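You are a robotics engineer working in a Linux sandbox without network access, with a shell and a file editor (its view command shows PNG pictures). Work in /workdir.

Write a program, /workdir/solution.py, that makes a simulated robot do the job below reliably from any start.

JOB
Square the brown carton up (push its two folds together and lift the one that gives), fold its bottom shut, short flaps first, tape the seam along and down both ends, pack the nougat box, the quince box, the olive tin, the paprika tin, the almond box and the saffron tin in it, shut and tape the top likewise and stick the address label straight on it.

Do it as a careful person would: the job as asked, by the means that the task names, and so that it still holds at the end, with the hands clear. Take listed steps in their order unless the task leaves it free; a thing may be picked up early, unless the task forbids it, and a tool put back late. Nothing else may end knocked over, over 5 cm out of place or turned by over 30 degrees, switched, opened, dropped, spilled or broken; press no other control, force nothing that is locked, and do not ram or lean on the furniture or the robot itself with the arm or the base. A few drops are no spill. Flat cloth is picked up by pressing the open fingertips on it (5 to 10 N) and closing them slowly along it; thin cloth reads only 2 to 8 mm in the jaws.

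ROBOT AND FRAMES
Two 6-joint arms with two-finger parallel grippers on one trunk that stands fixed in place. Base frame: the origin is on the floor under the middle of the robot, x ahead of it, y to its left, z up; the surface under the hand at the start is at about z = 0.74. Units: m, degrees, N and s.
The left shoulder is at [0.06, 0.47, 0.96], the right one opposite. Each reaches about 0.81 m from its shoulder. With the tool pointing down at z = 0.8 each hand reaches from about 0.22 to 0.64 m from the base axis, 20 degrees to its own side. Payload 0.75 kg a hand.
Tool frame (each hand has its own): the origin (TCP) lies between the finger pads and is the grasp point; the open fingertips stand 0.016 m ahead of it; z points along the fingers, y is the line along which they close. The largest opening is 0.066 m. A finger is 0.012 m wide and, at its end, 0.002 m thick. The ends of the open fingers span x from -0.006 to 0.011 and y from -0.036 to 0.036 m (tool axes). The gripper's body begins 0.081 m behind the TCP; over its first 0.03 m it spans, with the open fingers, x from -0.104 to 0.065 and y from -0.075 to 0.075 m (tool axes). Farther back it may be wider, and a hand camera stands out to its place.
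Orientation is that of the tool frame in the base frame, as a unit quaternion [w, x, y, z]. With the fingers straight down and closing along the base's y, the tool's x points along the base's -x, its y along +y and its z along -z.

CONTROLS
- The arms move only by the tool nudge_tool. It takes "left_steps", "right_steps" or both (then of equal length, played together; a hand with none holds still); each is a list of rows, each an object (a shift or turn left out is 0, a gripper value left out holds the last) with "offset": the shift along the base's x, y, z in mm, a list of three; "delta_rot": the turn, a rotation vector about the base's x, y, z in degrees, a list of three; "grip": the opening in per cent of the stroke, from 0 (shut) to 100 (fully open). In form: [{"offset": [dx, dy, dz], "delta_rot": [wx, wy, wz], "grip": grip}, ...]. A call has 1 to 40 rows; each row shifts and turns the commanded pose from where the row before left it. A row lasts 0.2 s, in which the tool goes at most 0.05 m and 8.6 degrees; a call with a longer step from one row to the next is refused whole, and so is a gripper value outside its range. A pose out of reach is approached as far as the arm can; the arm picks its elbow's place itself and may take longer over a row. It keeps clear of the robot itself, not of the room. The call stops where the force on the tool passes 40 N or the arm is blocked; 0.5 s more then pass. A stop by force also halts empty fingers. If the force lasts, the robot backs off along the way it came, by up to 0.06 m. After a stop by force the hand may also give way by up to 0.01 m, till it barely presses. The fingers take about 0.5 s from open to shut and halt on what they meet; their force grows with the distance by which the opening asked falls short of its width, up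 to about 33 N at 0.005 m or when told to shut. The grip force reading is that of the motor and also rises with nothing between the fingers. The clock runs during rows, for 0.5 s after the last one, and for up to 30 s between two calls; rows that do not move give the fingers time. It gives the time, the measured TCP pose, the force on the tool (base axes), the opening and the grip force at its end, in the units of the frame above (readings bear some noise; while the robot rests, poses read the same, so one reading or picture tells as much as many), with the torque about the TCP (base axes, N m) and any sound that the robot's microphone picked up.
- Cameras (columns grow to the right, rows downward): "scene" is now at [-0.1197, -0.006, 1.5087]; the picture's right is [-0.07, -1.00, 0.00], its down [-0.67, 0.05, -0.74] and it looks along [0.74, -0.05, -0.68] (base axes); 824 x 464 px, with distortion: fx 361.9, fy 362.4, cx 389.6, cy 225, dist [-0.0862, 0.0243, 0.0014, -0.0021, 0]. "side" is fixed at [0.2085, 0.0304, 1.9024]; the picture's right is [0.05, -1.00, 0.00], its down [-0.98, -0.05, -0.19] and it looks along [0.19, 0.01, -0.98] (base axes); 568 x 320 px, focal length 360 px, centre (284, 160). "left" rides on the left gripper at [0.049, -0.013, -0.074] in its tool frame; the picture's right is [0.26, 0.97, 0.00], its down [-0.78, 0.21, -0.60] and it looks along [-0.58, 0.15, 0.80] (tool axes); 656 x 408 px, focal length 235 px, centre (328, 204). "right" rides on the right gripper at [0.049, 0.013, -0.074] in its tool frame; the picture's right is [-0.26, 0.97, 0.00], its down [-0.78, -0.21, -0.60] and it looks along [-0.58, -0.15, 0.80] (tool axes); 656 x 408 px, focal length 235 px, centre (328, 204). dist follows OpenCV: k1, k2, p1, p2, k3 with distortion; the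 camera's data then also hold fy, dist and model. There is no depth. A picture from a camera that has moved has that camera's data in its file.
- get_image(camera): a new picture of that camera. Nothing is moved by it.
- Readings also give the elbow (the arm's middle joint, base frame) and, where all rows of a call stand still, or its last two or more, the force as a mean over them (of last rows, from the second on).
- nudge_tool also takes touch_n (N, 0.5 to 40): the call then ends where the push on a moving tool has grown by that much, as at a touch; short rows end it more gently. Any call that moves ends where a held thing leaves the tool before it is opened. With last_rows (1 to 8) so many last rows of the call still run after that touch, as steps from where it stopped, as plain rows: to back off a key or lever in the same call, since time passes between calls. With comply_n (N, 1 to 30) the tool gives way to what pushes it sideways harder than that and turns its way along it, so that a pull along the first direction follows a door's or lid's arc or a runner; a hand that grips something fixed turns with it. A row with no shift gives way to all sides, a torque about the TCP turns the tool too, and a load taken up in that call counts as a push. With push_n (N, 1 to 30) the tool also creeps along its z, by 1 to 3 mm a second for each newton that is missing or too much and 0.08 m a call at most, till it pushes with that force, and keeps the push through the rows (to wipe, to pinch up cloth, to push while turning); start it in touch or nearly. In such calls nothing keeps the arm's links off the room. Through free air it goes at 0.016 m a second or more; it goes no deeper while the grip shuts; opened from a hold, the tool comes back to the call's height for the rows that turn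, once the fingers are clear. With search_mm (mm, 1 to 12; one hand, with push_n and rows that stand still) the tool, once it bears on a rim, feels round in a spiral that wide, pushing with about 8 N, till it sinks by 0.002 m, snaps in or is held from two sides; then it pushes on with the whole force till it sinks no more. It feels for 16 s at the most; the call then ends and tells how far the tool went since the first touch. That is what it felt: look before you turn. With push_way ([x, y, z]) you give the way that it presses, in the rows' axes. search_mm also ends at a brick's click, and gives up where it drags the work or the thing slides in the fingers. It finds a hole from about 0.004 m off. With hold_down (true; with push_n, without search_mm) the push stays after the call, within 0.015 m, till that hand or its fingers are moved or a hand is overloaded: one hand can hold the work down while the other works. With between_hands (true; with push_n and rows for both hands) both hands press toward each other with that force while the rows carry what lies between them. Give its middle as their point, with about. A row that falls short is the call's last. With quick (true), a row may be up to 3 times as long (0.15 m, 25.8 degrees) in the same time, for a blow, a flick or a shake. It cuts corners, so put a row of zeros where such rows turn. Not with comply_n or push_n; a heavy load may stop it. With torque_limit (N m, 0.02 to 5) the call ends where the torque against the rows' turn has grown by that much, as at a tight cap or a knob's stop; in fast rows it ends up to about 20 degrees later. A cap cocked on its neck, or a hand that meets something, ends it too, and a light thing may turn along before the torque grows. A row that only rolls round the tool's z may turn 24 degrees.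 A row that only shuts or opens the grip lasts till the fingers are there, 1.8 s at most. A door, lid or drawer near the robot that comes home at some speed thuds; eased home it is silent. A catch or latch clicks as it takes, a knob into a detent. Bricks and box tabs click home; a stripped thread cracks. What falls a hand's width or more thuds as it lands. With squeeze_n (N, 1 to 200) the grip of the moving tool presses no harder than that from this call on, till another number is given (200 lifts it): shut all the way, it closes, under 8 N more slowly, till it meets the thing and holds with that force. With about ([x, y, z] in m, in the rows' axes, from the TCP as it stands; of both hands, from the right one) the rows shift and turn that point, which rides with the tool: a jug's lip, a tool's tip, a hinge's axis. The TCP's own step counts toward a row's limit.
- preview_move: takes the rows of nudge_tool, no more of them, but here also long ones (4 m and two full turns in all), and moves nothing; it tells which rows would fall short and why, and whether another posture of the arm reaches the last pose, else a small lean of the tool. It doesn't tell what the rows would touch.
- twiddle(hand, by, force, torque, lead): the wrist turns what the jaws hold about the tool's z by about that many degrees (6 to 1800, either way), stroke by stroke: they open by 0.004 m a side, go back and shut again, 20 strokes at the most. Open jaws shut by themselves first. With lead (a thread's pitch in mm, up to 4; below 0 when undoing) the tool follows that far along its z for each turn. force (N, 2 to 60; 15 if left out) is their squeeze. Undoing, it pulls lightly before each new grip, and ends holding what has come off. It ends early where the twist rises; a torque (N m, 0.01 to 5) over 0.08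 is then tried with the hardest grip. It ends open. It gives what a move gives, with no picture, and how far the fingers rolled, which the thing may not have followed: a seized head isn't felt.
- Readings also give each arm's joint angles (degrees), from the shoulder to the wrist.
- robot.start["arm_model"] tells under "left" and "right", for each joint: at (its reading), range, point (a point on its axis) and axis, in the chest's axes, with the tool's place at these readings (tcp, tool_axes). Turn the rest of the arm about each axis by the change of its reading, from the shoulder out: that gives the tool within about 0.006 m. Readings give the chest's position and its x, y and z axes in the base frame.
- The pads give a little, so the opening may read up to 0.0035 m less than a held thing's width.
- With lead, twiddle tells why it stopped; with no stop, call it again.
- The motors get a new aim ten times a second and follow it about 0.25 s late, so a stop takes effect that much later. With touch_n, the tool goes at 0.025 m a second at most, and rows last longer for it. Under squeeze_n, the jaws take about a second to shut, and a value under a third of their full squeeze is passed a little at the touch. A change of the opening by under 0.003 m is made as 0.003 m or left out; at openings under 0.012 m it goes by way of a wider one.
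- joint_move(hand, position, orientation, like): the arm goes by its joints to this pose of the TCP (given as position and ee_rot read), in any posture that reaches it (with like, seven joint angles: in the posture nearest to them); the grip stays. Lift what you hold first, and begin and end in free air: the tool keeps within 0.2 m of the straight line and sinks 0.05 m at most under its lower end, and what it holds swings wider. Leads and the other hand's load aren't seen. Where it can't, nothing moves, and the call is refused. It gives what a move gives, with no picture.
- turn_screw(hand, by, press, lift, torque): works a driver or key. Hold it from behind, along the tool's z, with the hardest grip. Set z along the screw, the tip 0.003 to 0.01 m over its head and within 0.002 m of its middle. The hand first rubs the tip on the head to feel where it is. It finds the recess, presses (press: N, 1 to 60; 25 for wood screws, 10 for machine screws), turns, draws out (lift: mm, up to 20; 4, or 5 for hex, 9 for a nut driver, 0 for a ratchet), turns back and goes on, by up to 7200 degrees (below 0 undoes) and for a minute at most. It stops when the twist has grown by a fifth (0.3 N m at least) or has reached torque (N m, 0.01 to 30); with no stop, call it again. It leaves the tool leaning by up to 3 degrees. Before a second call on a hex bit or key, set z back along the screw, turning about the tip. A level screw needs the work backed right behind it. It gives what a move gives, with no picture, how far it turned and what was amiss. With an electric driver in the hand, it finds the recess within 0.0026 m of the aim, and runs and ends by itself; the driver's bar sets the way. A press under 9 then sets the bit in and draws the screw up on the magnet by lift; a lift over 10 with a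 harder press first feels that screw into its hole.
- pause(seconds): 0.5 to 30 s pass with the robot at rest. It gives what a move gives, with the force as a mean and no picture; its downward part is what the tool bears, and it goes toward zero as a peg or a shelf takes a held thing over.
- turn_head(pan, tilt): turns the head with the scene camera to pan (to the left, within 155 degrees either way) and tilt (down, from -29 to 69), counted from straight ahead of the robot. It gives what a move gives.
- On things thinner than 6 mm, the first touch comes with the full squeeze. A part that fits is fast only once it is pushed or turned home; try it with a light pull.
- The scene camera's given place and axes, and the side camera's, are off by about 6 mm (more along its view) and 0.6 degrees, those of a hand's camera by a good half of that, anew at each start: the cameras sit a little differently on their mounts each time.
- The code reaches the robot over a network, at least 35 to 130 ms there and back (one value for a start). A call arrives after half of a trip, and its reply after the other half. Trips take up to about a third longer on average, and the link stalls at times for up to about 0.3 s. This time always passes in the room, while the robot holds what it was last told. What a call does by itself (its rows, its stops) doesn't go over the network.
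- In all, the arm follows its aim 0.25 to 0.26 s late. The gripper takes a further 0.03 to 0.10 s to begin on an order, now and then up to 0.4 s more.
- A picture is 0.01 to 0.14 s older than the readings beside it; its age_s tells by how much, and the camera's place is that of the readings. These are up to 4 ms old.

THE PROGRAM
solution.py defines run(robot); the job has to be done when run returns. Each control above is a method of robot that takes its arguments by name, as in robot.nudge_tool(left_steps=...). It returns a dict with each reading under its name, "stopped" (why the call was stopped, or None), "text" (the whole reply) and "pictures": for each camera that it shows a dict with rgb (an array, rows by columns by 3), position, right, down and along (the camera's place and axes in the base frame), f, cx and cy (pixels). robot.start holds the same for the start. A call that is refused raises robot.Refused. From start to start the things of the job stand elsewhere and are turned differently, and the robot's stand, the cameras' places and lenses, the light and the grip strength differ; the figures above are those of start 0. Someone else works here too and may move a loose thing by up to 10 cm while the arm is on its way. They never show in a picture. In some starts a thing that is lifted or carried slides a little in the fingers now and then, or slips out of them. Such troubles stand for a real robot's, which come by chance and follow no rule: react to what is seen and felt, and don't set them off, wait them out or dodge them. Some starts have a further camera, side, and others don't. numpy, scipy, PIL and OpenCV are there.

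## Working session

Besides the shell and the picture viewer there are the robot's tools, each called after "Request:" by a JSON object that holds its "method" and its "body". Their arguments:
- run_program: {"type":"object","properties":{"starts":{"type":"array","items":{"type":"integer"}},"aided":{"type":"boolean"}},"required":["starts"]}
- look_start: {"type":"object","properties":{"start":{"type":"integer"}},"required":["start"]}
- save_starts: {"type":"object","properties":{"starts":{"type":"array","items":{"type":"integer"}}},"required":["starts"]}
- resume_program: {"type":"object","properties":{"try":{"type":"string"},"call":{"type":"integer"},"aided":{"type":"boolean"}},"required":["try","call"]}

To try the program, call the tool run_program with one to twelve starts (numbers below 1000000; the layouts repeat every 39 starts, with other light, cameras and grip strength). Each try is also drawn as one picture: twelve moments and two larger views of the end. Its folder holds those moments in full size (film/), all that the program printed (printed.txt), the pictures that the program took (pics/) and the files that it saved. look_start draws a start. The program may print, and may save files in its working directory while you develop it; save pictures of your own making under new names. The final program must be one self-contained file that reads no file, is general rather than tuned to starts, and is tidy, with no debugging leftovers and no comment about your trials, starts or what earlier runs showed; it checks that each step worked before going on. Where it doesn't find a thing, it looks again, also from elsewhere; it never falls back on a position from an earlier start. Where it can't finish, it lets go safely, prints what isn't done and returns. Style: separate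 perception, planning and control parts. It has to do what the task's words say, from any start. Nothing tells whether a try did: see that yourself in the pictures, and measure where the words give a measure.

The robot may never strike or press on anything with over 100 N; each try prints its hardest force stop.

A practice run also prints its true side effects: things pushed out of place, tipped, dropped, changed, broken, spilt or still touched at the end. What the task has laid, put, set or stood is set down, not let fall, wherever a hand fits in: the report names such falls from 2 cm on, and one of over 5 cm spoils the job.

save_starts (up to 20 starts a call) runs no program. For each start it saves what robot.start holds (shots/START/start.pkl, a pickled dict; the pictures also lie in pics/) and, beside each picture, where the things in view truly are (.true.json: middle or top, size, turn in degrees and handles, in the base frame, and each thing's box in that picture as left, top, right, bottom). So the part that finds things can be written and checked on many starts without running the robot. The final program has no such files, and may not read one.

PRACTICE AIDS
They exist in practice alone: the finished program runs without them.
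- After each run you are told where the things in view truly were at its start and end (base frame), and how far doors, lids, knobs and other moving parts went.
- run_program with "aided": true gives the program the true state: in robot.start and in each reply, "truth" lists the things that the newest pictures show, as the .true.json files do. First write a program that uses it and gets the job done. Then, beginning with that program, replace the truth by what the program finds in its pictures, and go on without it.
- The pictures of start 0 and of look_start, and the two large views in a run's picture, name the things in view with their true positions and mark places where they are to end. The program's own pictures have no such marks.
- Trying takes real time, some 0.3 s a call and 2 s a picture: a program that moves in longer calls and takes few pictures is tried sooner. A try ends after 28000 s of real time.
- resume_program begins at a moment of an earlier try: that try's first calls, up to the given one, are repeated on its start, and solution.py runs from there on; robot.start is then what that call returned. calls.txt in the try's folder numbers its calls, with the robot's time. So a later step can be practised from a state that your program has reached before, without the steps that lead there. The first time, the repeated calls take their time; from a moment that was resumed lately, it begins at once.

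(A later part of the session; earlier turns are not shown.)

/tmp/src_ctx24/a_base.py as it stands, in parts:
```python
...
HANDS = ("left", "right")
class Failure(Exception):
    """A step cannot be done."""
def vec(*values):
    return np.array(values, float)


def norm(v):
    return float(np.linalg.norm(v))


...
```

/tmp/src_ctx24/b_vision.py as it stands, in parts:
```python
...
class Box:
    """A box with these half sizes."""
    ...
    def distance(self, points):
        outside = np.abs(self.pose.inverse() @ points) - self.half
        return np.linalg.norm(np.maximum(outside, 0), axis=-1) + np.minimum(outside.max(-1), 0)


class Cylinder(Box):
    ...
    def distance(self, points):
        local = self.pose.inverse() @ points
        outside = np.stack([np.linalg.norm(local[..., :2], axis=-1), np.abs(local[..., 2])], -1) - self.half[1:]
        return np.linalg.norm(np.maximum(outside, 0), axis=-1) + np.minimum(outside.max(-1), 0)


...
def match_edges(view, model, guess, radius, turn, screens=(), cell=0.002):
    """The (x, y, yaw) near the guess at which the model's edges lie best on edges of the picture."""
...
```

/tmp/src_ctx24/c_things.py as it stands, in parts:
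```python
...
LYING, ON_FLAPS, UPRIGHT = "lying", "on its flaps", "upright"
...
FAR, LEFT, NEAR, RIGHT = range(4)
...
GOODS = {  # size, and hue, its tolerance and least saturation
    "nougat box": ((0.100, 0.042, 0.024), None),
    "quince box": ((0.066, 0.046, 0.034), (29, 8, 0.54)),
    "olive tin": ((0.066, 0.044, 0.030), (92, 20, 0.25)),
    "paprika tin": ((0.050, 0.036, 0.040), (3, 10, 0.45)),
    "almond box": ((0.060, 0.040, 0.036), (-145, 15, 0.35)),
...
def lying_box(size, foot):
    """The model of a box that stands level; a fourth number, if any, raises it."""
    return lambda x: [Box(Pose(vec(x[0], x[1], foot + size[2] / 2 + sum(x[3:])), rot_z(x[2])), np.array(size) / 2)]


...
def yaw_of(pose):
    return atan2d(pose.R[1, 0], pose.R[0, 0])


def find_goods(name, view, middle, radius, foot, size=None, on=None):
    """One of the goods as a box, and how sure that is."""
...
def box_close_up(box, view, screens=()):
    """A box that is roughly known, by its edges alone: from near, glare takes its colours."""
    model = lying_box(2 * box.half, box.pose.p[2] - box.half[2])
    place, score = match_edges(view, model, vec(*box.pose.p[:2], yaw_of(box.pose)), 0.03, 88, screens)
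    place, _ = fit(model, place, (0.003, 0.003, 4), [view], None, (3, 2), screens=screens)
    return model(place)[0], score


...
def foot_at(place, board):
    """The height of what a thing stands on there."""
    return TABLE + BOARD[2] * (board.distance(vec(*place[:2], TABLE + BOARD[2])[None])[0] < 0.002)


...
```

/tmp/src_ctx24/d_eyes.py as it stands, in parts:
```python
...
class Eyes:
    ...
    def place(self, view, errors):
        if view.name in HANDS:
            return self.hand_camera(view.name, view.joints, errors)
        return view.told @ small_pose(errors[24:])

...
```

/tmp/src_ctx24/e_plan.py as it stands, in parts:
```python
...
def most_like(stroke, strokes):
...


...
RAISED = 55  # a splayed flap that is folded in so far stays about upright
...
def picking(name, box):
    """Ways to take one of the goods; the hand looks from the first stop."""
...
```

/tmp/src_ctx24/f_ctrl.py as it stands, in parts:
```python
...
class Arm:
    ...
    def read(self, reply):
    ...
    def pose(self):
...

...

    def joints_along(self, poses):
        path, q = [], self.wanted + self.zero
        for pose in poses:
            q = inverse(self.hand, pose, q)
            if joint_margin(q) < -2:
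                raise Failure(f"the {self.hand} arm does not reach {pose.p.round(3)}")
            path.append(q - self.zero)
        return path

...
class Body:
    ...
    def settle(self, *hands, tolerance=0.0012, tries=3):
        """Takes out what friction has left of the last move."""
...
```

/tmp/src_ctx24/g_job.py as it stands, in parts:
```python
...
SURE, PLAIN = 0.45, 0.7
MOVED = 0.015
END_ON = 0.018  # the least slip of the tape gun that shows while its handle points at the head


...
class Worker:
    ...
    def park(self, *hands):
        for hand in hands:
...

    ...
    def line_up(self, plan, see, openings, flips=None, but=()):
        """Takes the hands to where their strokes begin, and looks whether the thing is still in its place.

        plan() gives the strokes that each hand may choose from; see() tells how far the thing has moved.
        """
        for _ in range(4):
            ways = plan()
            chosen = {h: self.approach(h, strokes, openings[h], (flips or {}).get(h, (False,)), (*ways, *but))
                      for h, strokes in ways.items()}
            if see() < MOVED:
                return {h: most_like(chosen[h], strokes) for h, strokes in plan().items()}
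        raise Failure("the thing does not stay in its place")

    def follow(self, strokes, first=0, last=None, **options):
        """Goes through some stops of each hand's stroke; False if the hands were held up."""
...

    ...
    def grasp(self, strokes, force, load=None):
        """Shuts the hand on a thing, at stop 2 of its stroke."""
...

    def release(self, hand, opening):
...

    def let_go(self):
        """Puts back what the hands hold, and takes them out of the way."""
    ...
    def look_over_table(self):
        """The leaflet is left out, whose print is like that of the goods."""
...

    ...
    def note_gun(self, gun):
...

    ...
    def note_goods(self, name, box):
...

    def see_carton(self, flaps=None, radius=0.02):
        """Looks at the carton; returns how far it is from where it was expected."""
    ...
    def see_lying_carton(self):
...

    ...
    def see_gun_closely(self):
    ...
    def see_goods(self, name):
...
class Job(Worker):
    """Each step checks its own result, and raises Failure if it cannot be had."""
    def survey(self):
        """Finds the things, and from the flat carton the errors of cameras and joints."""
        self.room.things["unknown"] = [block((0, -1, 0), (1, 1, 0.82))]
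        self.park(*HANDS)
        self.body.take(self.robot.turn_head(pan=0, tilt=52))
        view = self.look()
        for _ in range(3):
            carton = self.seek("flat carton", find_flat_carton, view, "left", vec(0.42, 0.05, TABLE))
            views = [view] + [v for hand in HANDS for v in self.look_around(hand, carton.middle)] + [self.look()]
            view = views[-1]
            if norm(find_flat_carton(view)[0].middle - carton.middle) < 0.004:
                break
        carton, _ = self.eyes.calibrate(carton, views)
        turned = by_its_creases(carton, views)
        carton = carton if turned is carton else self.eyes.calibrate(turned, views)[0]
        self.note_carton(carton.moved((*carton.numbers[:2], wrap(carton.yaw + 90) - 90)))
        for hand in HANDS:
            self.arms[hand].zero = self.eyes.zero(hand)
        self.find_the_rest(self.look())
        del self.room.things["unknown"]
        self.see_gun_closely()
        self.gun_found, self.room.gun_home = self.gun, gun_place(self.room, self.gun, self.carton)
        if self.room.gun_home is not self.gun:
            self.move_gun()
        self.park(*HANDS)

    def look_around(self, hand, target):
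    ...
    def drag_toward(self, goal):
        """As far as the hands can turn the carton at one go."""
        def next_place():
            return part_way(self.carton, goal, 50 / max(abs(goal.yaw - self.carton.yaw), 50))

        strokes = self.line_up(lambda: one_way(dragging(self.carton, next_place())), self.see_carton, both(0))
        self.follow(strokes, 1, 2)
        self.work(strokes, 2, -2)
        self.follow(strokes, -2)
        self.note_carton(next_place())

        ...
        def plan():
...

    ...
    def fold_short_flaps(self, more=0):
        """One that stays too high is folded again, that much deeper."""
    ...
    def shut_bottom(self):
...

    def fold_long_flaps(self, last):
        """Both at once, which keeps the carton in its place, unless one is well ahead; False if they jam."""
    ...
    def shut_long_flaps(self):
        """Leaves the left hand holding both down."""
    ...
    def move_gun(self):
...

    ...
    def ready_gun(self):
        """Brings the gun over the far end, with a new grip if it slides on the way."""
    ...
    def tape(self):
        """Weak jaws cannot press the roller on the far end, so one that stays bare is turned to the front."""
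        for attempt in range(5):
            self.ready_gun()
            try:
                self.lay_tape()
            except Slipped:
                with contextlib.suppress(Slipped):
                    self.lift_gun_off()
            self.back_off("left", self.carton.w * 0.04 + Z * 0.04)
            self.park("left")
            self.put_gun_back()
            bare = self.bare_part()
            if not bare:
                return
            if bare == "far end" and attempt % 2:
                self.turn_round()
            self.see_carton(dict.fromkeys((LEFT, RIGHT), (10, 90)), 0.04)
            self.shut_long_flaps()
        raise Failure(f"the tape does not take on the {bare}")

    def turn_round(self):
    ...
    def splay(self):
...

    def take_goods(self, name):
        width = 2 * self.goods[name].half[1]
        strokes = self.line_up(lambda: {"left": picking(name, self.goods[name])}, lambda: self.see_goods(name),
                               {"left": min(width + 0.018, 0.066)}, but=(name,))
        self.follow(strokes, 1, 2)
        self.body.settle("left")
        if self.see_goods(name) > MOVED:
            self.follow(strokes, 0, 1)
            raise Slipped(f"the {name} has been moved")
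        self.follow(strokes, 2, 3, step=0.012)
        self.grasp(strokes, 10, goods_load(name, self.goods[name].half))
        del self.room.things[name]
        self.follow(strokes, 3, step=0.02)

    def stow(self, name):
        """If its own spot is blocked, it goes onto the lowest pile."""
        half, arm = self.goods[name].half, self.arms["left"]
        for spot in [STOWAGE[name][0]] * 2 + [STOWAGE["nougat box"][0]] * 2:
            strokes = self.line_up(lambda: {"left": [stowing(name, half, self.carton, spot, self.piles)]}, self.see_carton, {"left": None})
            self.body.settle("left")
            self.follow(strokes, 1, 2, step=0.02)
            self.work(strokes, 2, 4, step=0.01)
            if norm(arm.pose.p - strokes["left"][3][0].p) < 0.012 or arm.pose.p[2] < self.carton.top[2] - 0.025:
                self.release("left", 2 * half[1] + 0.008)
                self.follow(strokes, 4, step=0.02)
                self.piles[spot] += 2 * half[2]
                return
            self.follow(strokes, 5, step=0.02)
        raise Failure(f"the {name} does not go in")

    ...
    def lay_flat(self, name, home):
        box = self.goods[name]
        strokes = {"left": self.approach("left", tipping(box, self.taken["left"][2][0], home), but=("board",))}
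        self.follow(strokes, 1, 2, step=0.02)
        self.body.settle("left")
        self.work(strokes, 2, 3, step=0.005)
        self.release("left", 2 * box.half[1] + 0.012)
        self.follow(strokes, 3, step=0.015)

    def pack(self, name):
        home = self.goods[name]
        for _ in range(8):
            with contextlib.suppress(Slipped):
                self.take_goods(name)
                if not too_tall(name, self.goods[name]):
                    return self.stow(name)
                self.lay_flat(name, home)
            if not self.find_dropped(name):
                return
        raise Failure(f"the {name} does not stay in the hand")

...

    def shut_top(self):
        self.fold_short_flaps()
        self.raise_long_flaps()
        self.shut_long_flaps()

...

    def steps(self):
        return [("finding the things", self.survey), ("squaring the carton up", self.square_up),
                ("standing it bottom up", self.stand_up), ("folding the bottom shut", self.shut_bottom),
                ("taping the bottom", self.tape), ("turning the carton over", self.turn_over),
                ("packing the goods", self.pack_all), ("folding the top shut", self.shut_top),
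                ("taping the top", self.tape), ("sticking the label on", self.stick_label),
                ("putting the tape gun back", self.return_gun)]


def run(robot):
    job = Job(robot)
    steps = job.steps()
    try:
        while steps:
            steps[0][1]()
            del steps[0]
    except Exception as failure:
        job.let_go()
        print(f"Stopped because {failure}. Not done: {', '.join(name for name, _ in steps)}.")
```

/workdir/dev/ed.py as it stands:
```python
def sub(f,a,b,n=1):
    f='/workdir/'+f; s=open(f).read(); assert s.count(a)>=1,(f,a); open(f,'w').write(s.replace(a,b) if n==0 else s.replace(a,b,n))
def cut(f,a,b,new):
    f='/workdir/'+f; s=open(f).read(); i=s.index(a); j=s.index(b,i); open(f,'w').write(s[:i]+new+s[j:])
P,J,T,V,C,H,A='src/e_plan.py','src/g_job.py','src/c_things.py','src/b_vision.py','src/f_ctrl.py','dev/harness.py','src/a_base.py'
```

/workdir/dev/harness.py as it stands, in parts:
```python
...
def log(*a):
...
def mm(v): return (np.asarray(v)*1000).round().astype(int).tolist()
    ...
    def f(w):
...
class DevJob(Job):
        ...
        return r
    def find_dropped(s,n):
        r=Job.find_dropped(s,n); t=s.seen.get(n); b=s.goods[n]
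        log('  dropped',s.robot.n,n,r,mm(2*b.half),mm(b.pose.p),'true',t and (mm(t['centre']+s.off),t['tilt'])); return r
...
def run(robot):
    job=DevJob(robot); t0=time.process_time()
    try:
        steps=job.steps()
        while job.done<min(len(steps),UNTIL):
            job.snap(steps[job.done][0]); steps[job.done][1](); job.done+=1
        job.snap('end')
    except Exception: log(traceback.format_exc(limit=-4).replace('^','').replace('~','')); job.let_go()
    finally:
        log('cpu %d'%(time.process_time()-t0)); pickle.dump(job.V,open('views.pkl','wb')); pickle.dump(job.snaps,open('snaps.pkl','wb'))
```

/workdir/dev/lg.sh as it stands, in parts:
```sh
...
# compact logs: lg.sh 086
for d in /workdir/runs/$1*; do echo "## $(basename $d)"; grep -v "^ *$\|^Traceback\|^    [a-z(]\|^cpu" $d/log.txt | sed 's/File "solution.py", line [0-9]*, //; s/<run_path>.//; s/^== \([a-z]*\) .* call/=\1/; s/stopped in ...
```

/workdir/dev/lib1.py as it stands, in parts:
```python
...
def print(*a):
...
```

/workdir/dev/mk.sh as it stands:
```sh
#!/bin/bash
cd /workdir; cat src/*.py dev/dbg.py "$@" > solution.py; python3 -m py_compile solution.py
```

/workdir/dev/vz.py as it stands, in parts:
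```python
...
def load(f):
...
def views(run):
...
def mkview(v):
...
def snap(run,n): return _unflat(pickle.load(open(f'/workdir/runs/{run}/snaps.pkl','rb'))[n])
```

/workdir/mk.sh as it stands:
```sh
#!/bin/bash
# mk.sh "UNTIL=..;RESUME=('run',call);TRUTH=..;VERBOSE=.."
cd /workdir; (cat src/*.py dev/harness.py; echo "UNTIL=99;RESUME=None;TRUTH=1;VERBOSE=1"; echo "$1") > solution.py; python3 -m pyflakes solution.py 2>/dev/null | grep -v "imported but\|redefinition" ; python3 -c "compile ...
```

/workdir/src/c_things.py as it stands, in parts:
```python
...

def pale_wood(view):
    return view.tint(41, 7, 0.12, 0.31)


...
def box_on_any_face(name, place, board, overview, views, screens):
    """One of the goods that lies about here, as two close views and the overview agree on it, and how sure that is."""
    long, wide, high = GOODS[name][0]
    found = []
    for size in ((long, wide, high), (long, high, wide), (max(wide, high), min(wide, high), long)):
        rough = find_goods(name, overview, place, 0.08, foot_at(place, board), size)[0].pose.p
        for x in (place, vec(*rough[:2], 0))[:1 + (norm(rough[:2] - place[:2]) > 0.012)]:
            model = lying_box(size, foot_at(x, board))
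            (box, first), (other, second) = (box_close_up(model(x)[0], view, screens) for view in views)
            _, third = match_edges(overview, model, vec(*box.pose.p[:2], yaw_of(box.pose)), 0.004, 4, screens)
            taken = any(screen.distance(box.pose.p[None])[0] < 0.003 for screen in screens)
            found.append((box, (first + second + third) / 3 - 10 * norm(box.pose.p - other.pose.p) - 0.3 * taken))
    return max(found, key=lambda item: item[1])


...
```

```bash
cd /workdir && export PYTHONPATH=dev:tmp:$PYTHONPATH OMP_NUM_THREADS=1 && cat > tmp/ed3.py <<'E'
from ed import *
sub(C,'''    def joints_along(self, poses):
''','''    def reaches(self, stroke):
        """Whether the arm gets through this stroke from its present posture."""
        with contextlib.suppress(Failure):
            return bool(self.joints_along([pose for pose, _ in stroke]))
        return False

    def joints_along(self, poses):
''')
sub(J,'''        for _ in range(4):
            ways = plan()
''','''        for attempt in range(4):
            ways = plan()
''')
sub(J,'''                return {h: most_like(chosen[h], strokes) for h, strokes in plan().items()}
''','''                trimmed = {h: most_like(chosen[h], strokes) for h, strokes in plan().items()}
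                if all(self.arms[h].reaches(stroke) for h, stroke in trimmed.items()):
                    return trimmed
                if attempt:
                    return chosen
''')
cut(J,'''    def take_goods(self, name):''','''        self.follow(strokes, 1, 2)
        self.body.settle("left")
        if self.see_goods''','''    def take_goods(self, name):
        """False if the fingers feel that it lies on another face than it seemed to."""
        size = 2 * self.goods[name].half
        opening = min(size[1:].max() + 0.018, 0.066)
        strokes = self.line_up(lambda: {"left": picking(name, self.goods[name])}, lambda: self.see_goods(name),
                               {"left": opening}, but=(name,))
''')
sub(J,'''        del self.room.things[name]
        self.follow(strokes, 3, step=0.02)
''','''        _, off_width, off_height = np.abs(size - 0.0015 - self.arms["left"].opening)
        if off_width > 0.006 and off_height < 0.003:
            self.release("left", opening)
            self.follow(strokes, 0, 1, step=0.02)
            self.note_goods(name, rolled_over(self.goods[name]))
            return False
        del self.room.things[name]
        self.follow(strokes, 3, step=0.02)
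        return True
''')
sub(J,'''                self.take_goods(name)
''','''                if not self.take_goods(name):
                    continue
''')
sub(J,'self.release("left", 2 * half[1] + 0.008)','self.release("left", max(2 * half[1], arm.opening) + 0.008)')
sub(J,'self.release("left", 2 * box.half[1] + 0.012)','self.release("left", self.arms["left"].opening + 0.013)')
sub(T,'''def pale_wood(view):''','''def rolled_over(box):
    """The box in the same place, with its width upward."""
    return Box(box.pose + Z * (box.half[1] - box.half[2]), box.half[[0, 2, 1]])


def pale_wood(view):''')
sub(H,'''    def find_dropped(s,n):''','''    def grasp(s,strokes,force,*a):
        Job.grasp(s,strokes,force,*a)
        if force==10: log('   felt',s.robot.n,'%.1f'%(s.arms['left'].opening*1000),mm(sys._getframe(1).f_locals['size']))
    def find_dropped(s,n):''')
E
python3 tmp/ed3.py && grep -n "def take_goods" -A28 src/g_job.py && sed -n '/def grip/,$p' src/f_ctrl.py && grep -n "^class Box" -A4 src/*.py && ./mk.sh "UNTIL=7;RESUME=None;TRUTH=0;VERBOSE=0"
```

```text
776:    def take_goods(self, name):
777-        """False if the fingers feel that it lies on another face than it seemed to."""
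778-        size = 2 * self.goods[name].half
779-        opening = min(size[1:].max() + 0.018, 0.066)
780-        strokes = self.line_up(lambda: {"left": picking(name, self.goods[name])}, lambda: self.see_goods(name),
781-                               {"left": opening}, but=(name,))
782-        self.follow(strokes, 1, 2)
783-        self.body.settle("left")
784-        if self.see_goods(name) > MOVED:
785-            self.follow(strokes, 0, 1)
786-            raise Slipped(f"the {name} has been moved")
787-        self.follow(strokes, 2, 3, step=0.012)
788-        self.grasp(strokes, 10, goods_load(name, self.goods[name].half))
789-        _, off_width, off_height = np.abs(size - 0.0015 - self.arms["left"].opening)
790-        if off_width > 0.006 and off_height < 0.003:
791-            self.release("left", opening)
792-            self.follow(strokes, 0, 1, step=0.02)
793-            self.note_goods(name, rolled_over(self.goods[name]))
794-            return False
795-        del self.room.things[name]
796-        self.follow(strokes, 3, step=0.02)
797-        return True
798-
799-    def stow(self, name):
800-        """If its own spot is blocked, it goes onto the lowest pile."""
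801-        half, arm = self.goods[name].half, self.arms["left"]
802-        for spot in [STOWAGE[name][0]] * 2 + [STOWAGE["nougat box"][0]] * 2:
803-            strokes = self.line_up(lambda: {"left": [stowing(name, half, self.carton, spot, self.piles)]}, self.see_carton, {"left": None})
804-            self.body.settle("left")
    def grip(self, hand, opening, **options):
        self.send({hand: [{"grip": float(np.clip(opening / 0.066 * 100, 0, 100))}]}, **options)
        return self.arms[hand].opening


def within_limits(rows):
    """Splits rows that are longer than the robot allows."""
    out = {h: [] for h in rows}
    for together in zip(*rows.values()):
        size = max(max(norm(r.get("offset", 0)) / 49, norm(r.get("delta_rot", 0)) / 8.4) for r in together)
        parts = max(1, int(np.ceil(size)))
        for h, row in zip(rows, together):
            out[h] += [{key: [x / parts for x in value] for key, value in row.items()} for _ in range(parts)]
    return out

src/b_vision.py:94:class Box:
src/b_vision.py-95-    """A box with these half sizes."""
src/b_vision.py-96-    CORNERS = np.array(list(itertools.product((-1, 1), repeat=3)), float)
src/b_vision.py-97-    EDGES = [(np.eye(3)[a], np.eye(3)[(a + 1) % 3] * i, np.eye(3)[(a + 2) % 3] * j)
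src/b_vision.py-98-             for a in range(3) for i in (-1, 1) for j in (-1, 1)]
```

Request:
{"method": "run_program", "body": {"starts": [493,503], "aided": true}}

```text
start 493: the program ran to its end; ended at 837 s after 435 calls; force stops 0; side effects: none; picture: runs/137_start493/film.png
truly, at the start (base frame, m): brown carton middle [0.436, 0.08, 0.742], turned -72.0 degrees; nougat box middle [0.423, 0.276, 0.762], turned 176.0 degrees; brown carton inside top [0.396, 0.067, 0.813], turned -72.0 degrees; quince box middle [0.48, 0.353, 0.767], turned 176.0 degrees; olive tin middle [0.376, 0.359, 0.765], turned 176.0 degrees; paprika tin middle [0.494, 0.432, 0.77], turned 176.0 degrees; almond box middle [0.381, 0.439, 0.768], turned 176.0 degrees; saffron tin middle [0.441, 0.499, 0.762], turned 176.0 degrees; address label middle [0.406, -0.44, 0.815], turned -113.0 degrees; brown carton front bottom flap middle [0.356, 0.054, 0.742], turned to 0.0 degrees (shut 90.0, open 0.0); brown carton left bottom flap middle [0.349, 0.089, 0.748], turned to 0.0 degrees (shut 90.0, open 0.0); brown carton back bottom flap middle [0.399, -0.079, 0.751], turned to 0.0 degrees (shut 90.0, open 0.0); brown carton left wall middle [0.426, 0.113, 0.748], turned to 2.0 degrees (shut 90.0, open 0.0); brown carton back wall middle [0.478, -0.054, 0.751], turned to 178.0 degrees (shut 90.0, open 0.0); brown carton left top flap middle [0.502, 0.137, 0.748], turned to 0.0 degrees (shut 90.0, open 0.0); brown carton front top flap middle [0.516, 0.105, 0.742], turned to 0.0 degrees (shut 90.0, open 0.0)
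truly, at the end (base frame, m): brown carton middle [0.357, 0.076, 0.79], turned 33.0 degrees; nougat box middle [0.449, 0.044, 0.759], turned -57.0 degrees; brown carton inside top [0.396, 0.016, 0.748], turned 33.0 degrees; quince box middle [0.413, -0.011, 0.761], turned 123.0 degrees; olive tin middle [0.337, 0.005, 0.762], turned -55.0 degrees; paprika tin middle [0.376, 0.051, 0.764], turned -58.0 degrees; almond box middle [0.414, -0.01, 0.796], turned 123.0 degrees; saffron tin middle [0.379, 0.048, 0.796], turned 122.0 degrees; address label middle [0.406, -0.44, 0.815], turned -113.0 degrees; label feeder middle [0.441, -0.455, 0.777], turned -113.0 degrees; goods board middle [0.429, 0.376, 0.745], turned 176.0 degrees; green tape gun middle [0.443, -0.25, 0.769], turned 3.0 degrees; brown carton front top flap middle [0.338, 0.105, 0.849], turned to -72.1 degrees (shut 90.0, open 0.0)
truly, parts that move: brown carton front bottom flap turns from 90 (shut) to 0 (open) degrees: 0 at the start, -1.1 to 90.5 on the way, 90.3 at the end; brown carton left bottom flap turns from 90 (shut) to 0 (open) degrees: 0 at the start, 0 to 139.9 on the way, 90 at the end; brown carton back bottom flap turns from 90 (shut) to 0 (open) degrees: 0 at the start, -8.9 to 90.5 on the way, 90.3 at the end; brown carton left wall turns from 90 (shut) to 0 (open) degrees: 2 at the start, 2 to 135 on the way, 89.2 at the end; brown carton back wall turns from 90 (shut) to 0 (open) degrees: 178 at the start, 45 to 178 on the way, 90.8 at the end; brown carton left top flap turns from 90 (shut) to 0 (open) degrees: 0 at the start, 0 to 0 on the way, 0 at the end; brown carton front top flap turns from 90 (shut) to 0 (open) degrees: 0 at the start, -123.8 to 1.7 on the way, -72.1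 at the end; brown carton back top flap turns from 90 (shut) to 0 (open) degrees: 0 at the start, -126 to 0.4 on the way, -73.1 at the end

start 503: the program ran to its end; ended at 892 s after 446 calls; force stops 0; side effects: none; picture: runs/137_start503/film.png
truly, at the start (base frame, m): brown carton middle [0.365, 0.212, 0.742], turned -77.0 degrees; nougat box middle [0.397, 0.609, 0.762], turned 4.0 degrees; brown carton inside top [0.324, 0.202, 0.813], turned -77.0 degrees; quince box middle [0.351, 0.526, 0.767], turned 4.0 degrees; olive tin middle [0.454, 0.533, 0.765], turned 4.0 degrees; paprika tin middle [0.346, 0.446, 0.77], turned 4.0 degrees; almond box middle [0.46, 0.453, 0.768], turned 4.0 degrees; saffron tin middle [0.407, 0.386, 0.762], turned 4.0 degrees; address label middle [0.431, -0.337, 0.815], turned -123.0 degrees; brown carton back bottom flap middle [0.316, 0.056, 0.751], turned to 0.0 degrees (shut 90.0, open 0.0); brown carton back wall middle [0.397, 0.076, 0.751], turned to 178.0 degrees (shut 90.0, open 0.0); brown carton front bottom flap middle [0.283, 0.192, 0.742], turned to 0.0 degrees (shut 90.0, open 0.0); goods board middle [0.404, 0.51, 0.745], turned 4.0 degrees; brown carton back top flap middle [0.479, 0.095, 0.751], turned to 0.0 degrees (shut 90.0, open 0.0); green tape gun middle [0.426, -0.142, 0.769], turned -13.0 degrees; brown carton left bottom flap middle [0.279, 0.228, 0.748], turned to 0.0 degrees (shut 90.0, open 0.0)
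truly, at the end (base frame, m): brown carton middle [0.352, 0.073, 0.79], turned 38.0 degrees; nougat box middle [0.445, 0.049, 0.763], turned 126.0 degrees; brown carton inside top [0.397, 0.016, 0.748], turned 38.0 degrees; quince box middle [0.414, -0.009, 0.761], turned 127.0 degrees; olive tin middle [0.339, -0.005, 0.765], turned -53.0 degrees; paprika tin middle [0.371, 0.051, 0.764], turned 129.0 degrees; almond box middle [0.415, -0.011, 0.796], turned -52.0 degrees; saffron tin middle [0.37, 0.05, 0.796], turned 129.0 degrees; address label middle [0.431, -0.337, 0.815], turned -123.0 degrees; goods board middle [0.404, 0.51, 0.745], turned 4.0 degrees; label feeder middle [0.463, -0.358, 0.777], turned -123.0 degrees; green tape gun middle [0.437, -0.219, 0.769], turned 11.0 degrees; brown carton front top flap middle [0.331, 0.099, 0.85], turned to -71.1 degrees (shut 90.0, open 0.0)
truly, parts that move: brown carton back bottom flap turns from 90 (shut) to 0 (open) degrees: 0 at the start, -9.6 to 91 on the way, 90.6 at the end; brown carton back wall turns from 90 (shut) to 0 (open) degrees: 178 at the start, 45 to 178 on the way, 90.2 at the end; brown carton front bottom flap turns from 90 (shut) to 0 (open) degrees: 0 at the start, -2.6 to 91 on the way, 90.6 at the end; brown carton back top flap turns from 90 (shut) to 0 (open) degrees: 0 at the start, -127.8 to 2 on the way, -73.9 at the end; brown carton left bottom flap turns from 90 (shut) to 0 (open) degrees: 0 at the start, 0 to 139.1 on the way, 93.4 at the end; brown carton left wall turns from 90 (shut) to 0 (open) degrees: 2 at the start, 2 to 135 on the way, 89.8 at the end; brown carton left top flap turns from 90 (shut) to 0 (open) degrees: 0 at the start, 0 to 0 on the way, 0 at the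 end; brown carton front top flap turns from 90 (shut) to 0 (open) degrees: 0 at the start, -122.1 to 1.9 on the way, -71.1 at the end
```

```bash
cd /workdir && for s in 493 503; do sed -n '/== packing/,$p' runs/137_start$s/log.txt | sed 's/  */ /g' | cut -c1-130; done; grep -n "^def match_edges" -A22 src/b_vision.py; ls tmp/*.py | wc -l; grep -l box_on_any_face tmp/*.py
```

```text
== packing the goods call 296 t594
 nougat box 315 !!VISION [-12, 2, 0] -1 tilt 0
 nougat box 318 !!VISION [-70, -12, 0] -27 tilt 0
 dropped 322 nougat box True [100, 42, 24] [469, 279, 762] true ([468, 279, 762], 0)
 felt 329 40.7 [100, 42, 24]
 felt 345 45.5 [66, 46, 34]
 felt 366 43.7 [66, 44, 30]
 felt 385 35.9 [50, 36, 40]
 felt 403 39.2 [60, 40, 36]
 felt 424 33.3 [42, 34, 24]
== end call 435 t837
cpu 71
== packing the goods call 309 t633
 felt 335 40.7 [100, 42, 24]
 felt 352 45.9 [66, 46, 34]
 !353 t720 send stopped in row 5 (left hand): the held thing left the tool; the commanded p [0.7, 0.1, -1.9] [0.0, 0.1, 0.6]
 dropped 361 quince box True [66, 46, 34] [364, 542, 767] true ([366, 543, 767], 0)
 felt 370 45.4 [66, 46, 34]
 felt 389 43.7 [66, 44, 30]
 felt 404 35.6 [50, 36, 40]
 felt 422 39.1 [60, 40, 36]
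 felt 437 33.4 [42, 34, 24]
== end call 446 t891
cpu 81
341:def match_edges(view, model, guess, radius, turn, screens=(), cell=0.002):
342-    """The (x, y, yaw) near the guess at which the model's edges lie best on edges of the picture."""
343-    gauge = edge_gauge(view, max(0.6 * cell * view.focal[0] / norm(view.pose.p - model(guess)[0].pose.p), 0.8))
344-    steps = np.arange(-radius, radius + 1e-6, cell)
345-    shifts = np.array([(x, y, 0) for x in steps for y in steps])
346-    best = (-1.0, guess)
347-    for yaw in guess[2] + np.arange(-turn, turn + 1, 4):
348-        outline = Outline(model(vec(*guess[:2], yaw)), view, screens=screens)
349-        if len(outline.uv) > 10:
350-            scores = gauge(outline, outline.points + shifts[:, None])
351-            if scores.max() > best[0]:
352-                best = (scores.max(), vec(*(guess[:2] + shifts[scores.argmax(), :2]), yaw))
353-    return best[1], best[0]
119
tmp/e6.py
tmp/m9.py
```

```bash
cd /workdir && export PYTHONPATH=dev:tmp:$PYTHONPATH OMP_NUM_THREADS=1 && sed -i 's/np.abs(size - 0.0015 - self/np.abs(size - 0.001 - self/' src/g_job.py && cat > tmp/p4.py <<'E'
from vz import *
from multiprocessing import Pool
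def faces(name, place, board, overview, views, screens):
    long, wide, high = GOODS[name][0]; out=[]
    for size in ((long, wide, high), (long, high, wide), (max(wide, high), min(wide, high), long)):
        found=[]; rough = find_goods(name, overview, place, 0.08, foot_at(place, board), size)[0].pose.p
        for x in (place, vec(*rough[:2], 0))[:1 + (norm(rough[:2] - place[:2]) > 0.012)]:
            model = lying_box(size, foot_at(x, board))
            (box, first), (other, second) = (box_close_up(model(x)[0], view, screens) for view in views)
            _, third = match_edges(overview, model, vec(*box.pose.p[:2], yaw_of(box.pose)), 0.004, 4, screens)
            taken = any(screen.distance(box.pose.p[None])[0] < 0.003 for screen in screens)
            found.append((first + second + third) / 3 - 10 * norm(box.pose.p - other.pose.p) - 0.3 * taken)
        out.append(max(found))
    return out
def one(run):
    o=[]
    try: V=views(run); S=pickle.load(open(f'runs/{run}/snaps.pkl','rb')); board=snap(run,max(S))['room'].things['board'][0]
    except Exception as e: return o
    for i,v in enumerate(V[:-2]):
        if v['by'][1]=='find_dropped' and v['name']=='scene' and V[i+2]['by'][1]=='find_dropped' or v['name']=='scene' and 'find_dropped' in v['by'] and 'find_dropped' in V[i+2]['by'] and V[i+2]['name']=='left':
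            G=V[i+1]['goods']; name=next(iter(G)); t=v['T'].get(name)
            if not t: continue
            b=G[name]; f=faces(name,vec(*b.pose.p[:2],yaw_of(b.pose)),board,mkview(v),[mkview(V[i+1]),mkview(V[i+2])],[x for n,x in G.items() if n!=name])
            o.append('%s t%d %d/%d/%d'%(name[:3],t['tilt'],*np.array(f)*100))
    return o
R=[f.split('/')[1] for f in sorted(glob.glob('runs/1[0-9][0-9]_*/log.txt')) if 'dropped' in open(f).read()]
with Pool(4) as p: print(*sum(p.map(one,R),[]),sep='; ')
E
timeout 550 python3 tmp/p4.py; ./mk.sh "UNTIL=7;RESUME=('137_start503',309);TRUTH=0;VERBOSE=0
_pack,_approach=Job.pack,Job.approach
def pack(s,n):
    b=s.goods[n]
    if n=='olive tin': s.note_goods(n,Box(Pose(b.pose.p,rot_z(13)),b.half)); s.force=1
    elif n in('nougat box','quince box','saffron tin'): s.note_goods(n,rolled_over(b))
    _pack(s,n)
def approach(s,h,strokes,*a,**k):
    if getattr(s,'force',0): strokes=[x for x in strokes if x[0][0].R[0,0]>0]; s.force=0
    r=_approach(s,h,strokes,*a,**k); log('  roll',s.robot.n,round(s.arms[h].q[5])); return r
Job.pack,Job.approach=pack,approach"
```

```text
nou t0 78/43/-19; nou t0 76/32/-1; qui t0 81/38/18; qui t90 27/42/42; oli t0 70/39/18; oli t0 61/37/28; oli t0 70/38/41; pap t0 79/66/58; alm t0 89/79/47; alm t0 86/80/41; saf t0 73/50/49; nou t0 58/17/29; nou t0 59/27/19; qui t90 19/33/89; qui t0 80/40/30; qui t0 82/40/6; oli t0 57/32/14; oli t0 70/38/30; pap t0 21/17/41; alm t90 37/36/74; alm t0 81/77/22; alm t90 40/23/78; alm t0 79/71/30; saf t90 13/44/69; saf t180 61/45/56; nou t0 79/43/7; nou t0 77/38/14; qui t0 80/40/31; qui t0 76/48/27; oli t0 55/49/11; oli t0 59/47/17; oli t90 16/39/60; oli t0 66/32/24; pap t90 54/22/77; alm t0 87/75/27; alm t0 84/74/42; saf t0 69/33/40; saf t0 68/40/36; nou t0 80/42/16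; oli t0 49/40/21; oli t0 75/21/35; oli t0 63/30/34; oli t0 63/41/40; oli t0 68/34/12; oli t0 67/48/28; oli t0 61/41/35; oli t0 61/40/41; oli t0 66/35/8; pap t0 51/48/38; pap t90 75/77/55; nou t0 78/27/39; qui t0 82/53/38; pap t0 72/63/45; alm t0 84/76/53; nou t0 89/39/24; alm t0 85/82/36; pap t0 70/59/44; nou t0 79/39/19; saf t90 47/63/58; nou t0 68/15/6; qui t0 87/48/49
```

Request:
{"method": "resume_program", "body": {"try": "137_start503", "call": 309, "aided": true}}

```text
start 503: the program ran to its end; ended at 933 s after 172 calls; force stops 0; side effects: none; picture: runs/138_start503/film.png
truly, at the start (base frame, m): brown carton middle [0.365, 0.212, 0.742], turned -77.0 degrees; nougat box middle [0.397, 0.609, 0.762], turned 4.0 degrees; brown carton inside top [0.324, 0.202, 0.813], turned -77.0 degrees; quince box middle [0.351, 0.526, 0.767], turned 4.0 degrees; olive tin middle [0.454, 0.533, 0.765], turned 4.0 degrees; paprika tin middle [0.346, 0.446, 0.77], turned 4.0 degrees; almond box middle [0.46, 0.453, 0.768], turned 4.0 degrees; saffron tin middle [0.407, 0.386, 0.762], turned 4.0 degrees; address label middle [0.431, -0.337, 0.815], turned -123.0 degrees; brown carton back bottom flap middle [0.316, 0.056, 0.751], turned to 0.0 degrees (shut 90.0, open 0.0); brown carton back wall middle [0.397, 0.076, 0.751], turned to 178.0 degrees (shut 90.0, open 0.0); brown carton front bottom flap middle [0.283, 0.192, 0.742], turned to 0.0 degrees (shut 90.0, open 0.0); goods board middle [0.404, 0.51, 0.745], turned 4.0 degrees; brown carton back top flap middle [0.479, 0.095, 0.751], turned to 0.0 degrees (shut 90.0, open 0.0); green tape gun middle [0.426, -0.142, 0.769], turned -13.0 degrees; brown carton left bottom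 flap middle [0.279, 0.228, 0.748], turned to 0.0 degrees (shut 90.0, open 0.0)
truly, at the end (base frame, m): brown carton middle [0.354, 0.071, 0.79], turned 38.0 degrees; nougat box middle [0.446, 0.047, 0.763], turned 128.0 degrees; brown carton inside top [0.398, 0.015, 0.748], turned 38.0 degrees; quince box middle [0.414, -0.008, 0.761], turned 130.0 degrees; olive tin middle [0.342, -0.009, 0.765], turned -53.0 degrees; paprika tin middle [0.371, 0.047, 0.764], turned 129.0 degrees; almond box middle [0.416, -0.012, 0.796], turned -52.0 degrees; saffron tin middle [0.369, 0.051, 0.796], turned 134.0 degrees; address label middle [0.431, -0.337, 0.815], turned -123.0 degrees; goods board middle [0.404, 0.51, 0.745], turned 4.0 degrees; label feeder middle [0.463, -0.358, 0.777], turned -123.0 degrees; green tape gun middle [0.437, -0.219, 0.769], turned 11.0 degrees; brown carton front top flap middle [0.333, 0.098, 0.849], turned to -71.4 degrees (shut 90.0, open 0.0)
truly, parts that move: brown carton back bottom flap turns from 90 (shut) to 0 (open) degrees: 0 at the start, -9.6 to 91 on the way, 90.6 at the end; brown carton back wall turns from 90 (shut) to 0 (open) degrees: 178 at the start, 45 to 178 on the way, 90.2 at the end; brown carton front bottom flap turns from 90 (shut) to 0 (open) degrees: 0 at the start, -2.6 to 91 on the way, 90.7 at the end; brown carton back top flap turns from 90 (shut) to 0 (open) degrees: 0 at the start, -130.3 to 3.8 on the way, -75.4 at the end; brown carton left bottom flap turns from 90 (shut) to 0 (open) degrees: 0 at the start, 0 to 139.1 on the way, 93.6 at the end; brown carton left wall turns from 90 (shut) to 0 (open) degrees: 2 at the start, 2 to 135 on the way, 89.8 at the end; brown carton left top flap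 turns from 90 (shut) to 0 (open) degrees: 0 at the start, 0 to 0 on the way, 0 at the end; brown carton front top flap turns from 90 (shut) to 0 (open) degrees: 0 at the start, -122.5 to 13.5 on the way, -71.4 at the end
```

```bash
cd /workdir && sed 's/  */ /g' runs/138_*/log.txt | cut -c1-110 | tr '\n' ';'
```

```text
== packing the goods call 309 t634; roll 310 4; roll 311 95; nougat box 325 !!VISION [-2, 17, 9] 11 tilt 0; roll 326 -14; nougat box 328 !!VISION [-14, 8, 9] -3 tilt 0; roll 329 -31; nougat box 330 !!VISION [-10, 6, 9] 0 tilt 0; nougat box 336 !!VISION [-21, 3, 9] 39 tilt 0; nougat box 339 !!VISION [-16, 11, 9] 41 tilt 0; dropped 343 nougat box True [100, 42, 24] [394, 613, 762] true ([396, 613, 762], 0); roll 344 166; felt 349 40.8 [100, 42, 24]; roll 351 3; roll 360 174; quince box 363 !!VISION [12, 2, 6] 0 tilt 0; felt 365 45.6 [66, 34, 46]; quince box 367 !!VISION [12, 2, 0] 0 tilt 0; roll 368 174; roll 370 174; felt 378 45.8 [66, 46, 34]; roll 380 3; olive tin 387 !!VISION [3, 3, 0] 9 tilt 0; roll 388 -174; roll 390 -10; felt 396 43.7 [66, 44, 30]; roll 398 5; roll 405 -165; felt 410 35.6 [50, 36, 40]; roll 412 4; roll 421 37; roll 423 11; felt 428 39.1 [60, 40, 36]; roll 430 4; saffron tin 438 !!VISION [-1, 0, 5] 19 tilt 0; roll 439 -149; saffron tin 443 !!VISION [8, 5, 5] -1 tilt 0; felt 445 33.4 [42, 24, 34]; saffron tin 447 !!VISION [8, 5, 0] -1 tilt 0; roll 448 -166; felt 454 33.5 [42, 34, 24]; !456 t887 send stopped in row 1 (left hand): the held thing left the tool; the commanded p [-0.7, -0.2, -2.7]; dropped 463 saffron tin True [42, 34, 24] [319, 343, 752] true ([320, 342, 757], 20); roll 464 -156; felt 470 34.6 [42, 34, 24]; roll 472 3;== end call 481 t933;cpu 48;
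```

```bash
cd /workdir && export PYTHONPATH=dev:tmp:$PYTHONPATH && python3 - <<'E'
from ed import *
sub(T,'''            found.append((box, (first + second + third) / 3 - 10 * norm(box.pose.p - other.pose.p) - 0.3 * taken))
''','''            doubt = 10 * norm(box.pose.p - other.pose.p) + 0.3 * taken - 0.06 * (size[2] == high)
            found.append((box, (first + second + third) / 3 - doubt))
''')
E
sed -n '/    def clasp(self/,/    def put_gun_down/p' src/g_job.py
```

```text
    def clasp(self, goal):
        strokes = self.line_up(lambda: {h: clasping(self.carton, goal, h) for h in HANDS}, self.see_carton, both(0.048),
                               both((False, True)))
        self.follow(strokes, 1, 2)
        self.body.settle(*HANDS)
        self.work(strokes, 2, -2, turn=2)
        self.follow(strokes, -2)

    def bring_to(self, place, yaw):
        """Slides the standing carton till it is where this planner wants it, its x pointing about this way."""
        for _ in range(4):
            self.note_carton(self.carton.facing(yaw))
            goal = self.carton.moved(place(self.room, self.carton).numbers[:3])
            if self.carton.gap(goal) < 0.012:
                return
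            hands, goal = sliding(self.room, self.carton, goal)
            if hands == HANDS:
                self.clasp(goal)
            else:
                self.shift(hands[0], goal)
            self.note_carton(goal)
            self.park(*HANDS)
            self.see_carton(radius=0.04)

    def true_up(self, tolerance):
        """The flaps pass one another only if the walls stand square."""
        beyond, lack = 4.5, 0
        for _ in range(5):
            if abs(SQUARE - self.carton.corner) < tolerance:
                return
            self.bring_to(folding_place, -90)
            before, lack = lack, SQUARE - self.carton.corner
            if before:
                beyond = min(beyond + abs(lack), 40) if lack * before > 0 else 1
            strokes = self.line_up(lambda: {h: truing(self.carton, h, beyond) for h in HANDS}, self.see_carton, both(0.046),
                                   both((False, True)))
            self.follow(strokes, 1, 2)
            self.body.settle(*HANDS)
            self.work(strokes, 2, 4, step=0.005)
            self.follow(strokes, 4)
            self.park(*HANDS)
            self.see_which(*(self.carton.opened(corner) for corner in (90, 82, self.carton.corner)))

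    def fold_short_flaps(self, more=0):
        """One that stays too high is folded again, that much deeper."""
        bottom = self.carton.stance == ON_FLAPS
        for more in range(more, more + 13, 4):
            if bottom:
                self.true_up(1.2)
                self.bring_to(folding_place, -90)
            strokes = self.line_up(lambda: {h: [overfolding(self.carton, h, more)] for h in HANDS}, self.see_carton,
                                   both(0.03 * bottom))
            self.follow(strokes, 1, 2)
            self.body.settle(*HANDS)
            self.work(strokes, 2, 9, step=0.006)
            self.body.insist(*HANDS)
            self.hold(15)
            self.work(strokes, 9, -1, step=0.01)
            self.follow(strokes, -1)
            self.park(*HANDS)
            self.see_which(*(self.carton.with_flaps({FAR: far, NEAR: near}) for far in (83, 0) for near in (83, 0)),
                           *(self.carton.opened(corner) for corner in (60, 75) if bottom))
            self.see_carton({FAR: (-20, 92), NEAR: (-20, 92)})
            if min(self.carton.flaps[[FAR, NEAR]]) > SHUT_ENOUGH[self.carton.stance] - more / 2:
                return
        raise Failure("the short flaps do not stay folded")

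    def shut_bottom(self):
        self.fold_short_flaps()
        self.shut_long_flaps()

    def fold_long_flaps(self, last):
        """Both at once, which keeps the carton in its place, unless one is well ahead; False if they jam."""
        strokes = self.line_up(lambda: {h: closing(self.carton, h, last) for h in HANDS}, self.see_carton, both(0))
        self.follow(strokes, 1, 3)
        self.body.settle(*HANDS)
        left, right = self.carton.flaps[[LEFT, RIGHT]]
        if max(left, right) < max(25, min(left, right) + 18):
            return self.keep_abreast(strokes)
        first, second = HANDS[::1 if left > right else -1]
        held = [stop(strokes[first][-1][0], -Z * 22)] * (last == 90)
        return self.work({first: strokes[first] + held}, 3) and self.keep_abreast({second: strokes[second]})

    def keep_abreast(self, strokes):
        """Folds flaps with as much force as their creases turn out to need, so that no hand lags."""
        times = 1
        for first, last in ((3, 6), (6, 8), (8, 10), (10, None)):
            if not self.work(harder(strokes, times), first, last):
                return False
            times = np.clip(times * self.body.right.overload, 1, 2.6)
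        return True

    def raise_long_flaps(self):
        for _ in range(3):
            if not self.fold_long_flaps(RAISED):
                self.withdraw(*HANDS)
            self.note_carton(self.carton.with_flaps({LEFT: 7, RIGHT: 7}))
            self.park(*HANDS)
            self.see_carton(dict.fromkeys((LEFT, RIGHT), (-90, 30)), 0.04)
            if min(self.carton.flaps[[LEFT, RIGHT]]) > -35:
                return

    def shut_long_flaps(self):
        """Leaves the left hand holding both down."""
        for _ in range(4):
            self.bring_to(taping_station, 33)
            short = self.carton.flaps[[FAR, NEAR]]
            if self.fold_long_flaps(90) and self.body.right.shortfall[2] < 0.006 and self.span_long_flaps():
                return
            self.withdraw(*HANDS)
            self.park(*HANDS)
            self.see_which(*(self.carton.with_flaps(dict(enumerate((short[0], left, short[1], right))))
                             for left in (0, 35) for right in (0, 35)))
            self.see_carton(dict.fromkeys((LEFT, RIGHT), (-20, 90)))
            if max(self.carton.flaps[[LEFT, RIGHT]]) < sprung_back(self.carton) - 10:
                self.ease_jam()
            elif self.carton.stance == ON_FLAPS:
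                self.true_up(1.6)
        raise Failure("the long flaps do not shut")

    def ease_jam(self):
        """Neither long flap got past the short ones, so these are folded flatter."""
        self.note_carton(self.carton.with_flaps(dict.fromkeys((FAR, NEAR), 78)))
        if self.carton.stance == ON_FLAPS:
            return self.fold_short_flaps(4)
        self.bring_to(packing_station, 33)
        self.splay()
        self.fold_short_flaps(4)
        self.raise_long_flaps()

    def span_long_flaps(self):
        """The left hand lets its flap back and takes both over; returns whether it then holds them shut."""
        self.note_carton(self.carton.with_flaps(dict.fromkeys(range(4), 90)))
        left, rest = self.arms["left"].goal, sprung_back(self.carton)
        self.follow({"left": [stop(left + flap_arc(self.carton, a) + Z * 0.02 * (a < rest)) for a in (70, rest + 10, rest - 15)]},
                    step=0.012)
        self.note_carton(self.carton.with_flaps({LEFT: rest + 5}))
        strokes = {"left": spanning(self.carton)}
        self.approach("left", [strokes["left"]], 0.066, but=("right",))
        self.follow(strokes, 1, 2)
        self.body.settle("left")
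        if not self.work(strokes, 2):
            return False
        self.note_carton(self.carton.with_flaps({LEFT: 90}))
        self.back_off("right", Z * 0.05 - self.carton.w * 0.04, Z * 0.08 - self.carton.w * 0.1)
        self.see_carton()
        miss = self.arms["left"].pose.p - spanning(self.carton)[-1][0].p
        return abs(miss @ self.carton.w) < 0.012 and miss[2] < 0.006

    def take_gun(self):
        strokes = self.line_up(lambda: {"right": [fetching_gun(self.gun, gun_grip(self.room, self.gun))]}, self.see_gun,
                               {"right": 0.036}, {"right": (False, True)}, ("gun",))
        self.grip = self.gun.inverse() @ strokes["right"][2][0]
        self.follow(strokes, 1, 2)
        self.body.settle("right")
        self.follow(strokes, 2, 3, step=0.012)
        self.body.settle("right")
        self.grasp(strokes, 200, gun_load(self.grip))
        del self.room.things["gun"]
        self.work(strokes, 3, step=0.02)

    def put_gun_down(self):
```

```bash
cd /workdir && export PYTHONPATH=dev:tmp:$PYTHONPATH && cp -r src /tmp/src_ctx24b && cat > tmp/ed4.py <<'E'
from ed import *
sub(J,'''        if self.room.gun_home is not self.gun:
            self.move_gun()
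        self.park(*HANDS)
''','''
    def make_room(self):
        """A gun that lies in the carton's way is laid aside."""
        if self.room.gun_home is not self.gun:
            self.move_gun()
        self.park(*HANDS)
''')
sub(J,'''    def shut_bottom(self):
        self.fold_short_flaps()
        self.shut_long_flaps()

''','')
sub(J,'''    def shut_top(self):
        self.fold_short_flaps()
''','''    def shut_top(self):
''')
sub(J,'''        for _ in range(3):
            if not self.fold_long_flaps(RAISED):''','''        for _ in range(3):
            if min(self.carton.flaps[[LEFT, RIGHT]]) > SPLAYED:
                return
            if not self.fold_long_flaps(RAISED):''')
sub(J,'''(-90, 30)), 0.04)
            if min(self.carton.flaps[[LEFT, RIGHT]]) > -35:
                return
''','''(-90, 30)), 0.04)
''')
sub(J,'''MOVED = 0.015
''','''MOVED = 0.015
SPLAYED = -35
''')
sub(J,'''        for attempt in range(5):
            self.ready_gun()
''','''        for attempt in range(5):
            if not self.arms["left"].push.any():
                self.see_carton(dict.fromkeys((LEFT, RIGHT), (10, 90)), 0.04)
                self.shut_long_flaps()
            self.ready_gun()
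''')
sub(J,'''                self.turn_round()
            self.see_carton(dict.fromkeys((LEFT, RIGHT), (10, 90)), 0.04)
            self.shut_long_flaps()
''','''                self.turn_round()
''')
sub(J,'''        self.splay()
        self.overview = self.look_over_table()
        for name in GOODS:
''','''        if max(self.carton.flaps[[LEFT, RIGHT]]) > SPLAYED:
            self.splay()
        self.overview = self.look_over_table()
        for name in list(self.goods):
''')
cut(J,'''    def steps(self):''','''def run(robot):''','''    def steps(self):
        return [("finding the things", self.survey), ("making room", self.make_room),
                ("squaring the carton up", self.square_up), ("standing it bottom up", self.stand_up),
                ("folding the bottom's short flaps", self.fold_short_flaps), ("shutting the bottom", self.shut_long_flaps),
                ("taping the bottom", self.tape), ("turning the carton over", self.turn_over),
                ("packing the goods", self.pack_all),
                ("folding the top's short flaps", self.fold_short_flaps), ("shutting the top", self.shut_top),
                ("taping the top", self.tape), ("sticking the label on", self.stick_label),
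                ("putting the tape gun back", self.return_gun)]

    def carry_out(self, step):
        """A step that breaks off is begun once more, from where the things then are."""
        try:
            step()
        except (Failure, self.robot.Refused):
            self.let_go()
            if self.gun_found:
                self.take_stock()
            step()

    def take_stock(self):
        for name, box in self.goods.items():
            self.note_goods(name, box)
        if self.carton.stance == LYING:
            self.see_lying_carton()
        else:
            self.see_carton({flap: (min(self.carton.flaps[flap] - 20, 10), 90) for flap in (LEFT, RIGHT)}, 0.04)
        self.note_gun(self.gun)
        self.see_gun_closely()
        self.park("right")


''')
sub(J,"            steps[0][1]()\n","            job.carry_out(steps[0][1])\n")
sub(H,"steps[job.done][1]();","job.carry_out(steps[job.done][1]);")
E
python3 tmp/ed4.py && sed -i 's/if self.room.gun_home is not self.gun:/if self.room.gun_home is not self.gun_found:/' src/g_job.py && cat > tmp/inj.txt <<'E'
UNTIL=99;RESUME=None;TRUTH=0;VERBOSE=0
_approach,_carry=Job.approach,Job.carry_out
def carry_out(s,step):
    s.rng=np.random.default_rng(int(s.robot.t*100+s.arms['left'].q[0]*1000)%99991); s.left_calls=int(s.rng.integers(1,{8:12,3:2,1:3,13:3,6:4,11:4,5:4,10:6,12:2}.get(s.done,3))); del s.rng; _carry(s,step)
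def approach(s,*a,**k):
    s.left_calls-=1
    if s.left_calls==0: log('  INJECT',s.robot.n,*[sys._getframe(i).f_code.co_name for i in (1,3)]); raise Failure('injected')
    return _approach(s,*a,**k)
Job.approach,Job.carry_out=approach,carry_out
E
./mk.sh "$(cat tmp/inj.txt)"
```

```text
(no output)
```

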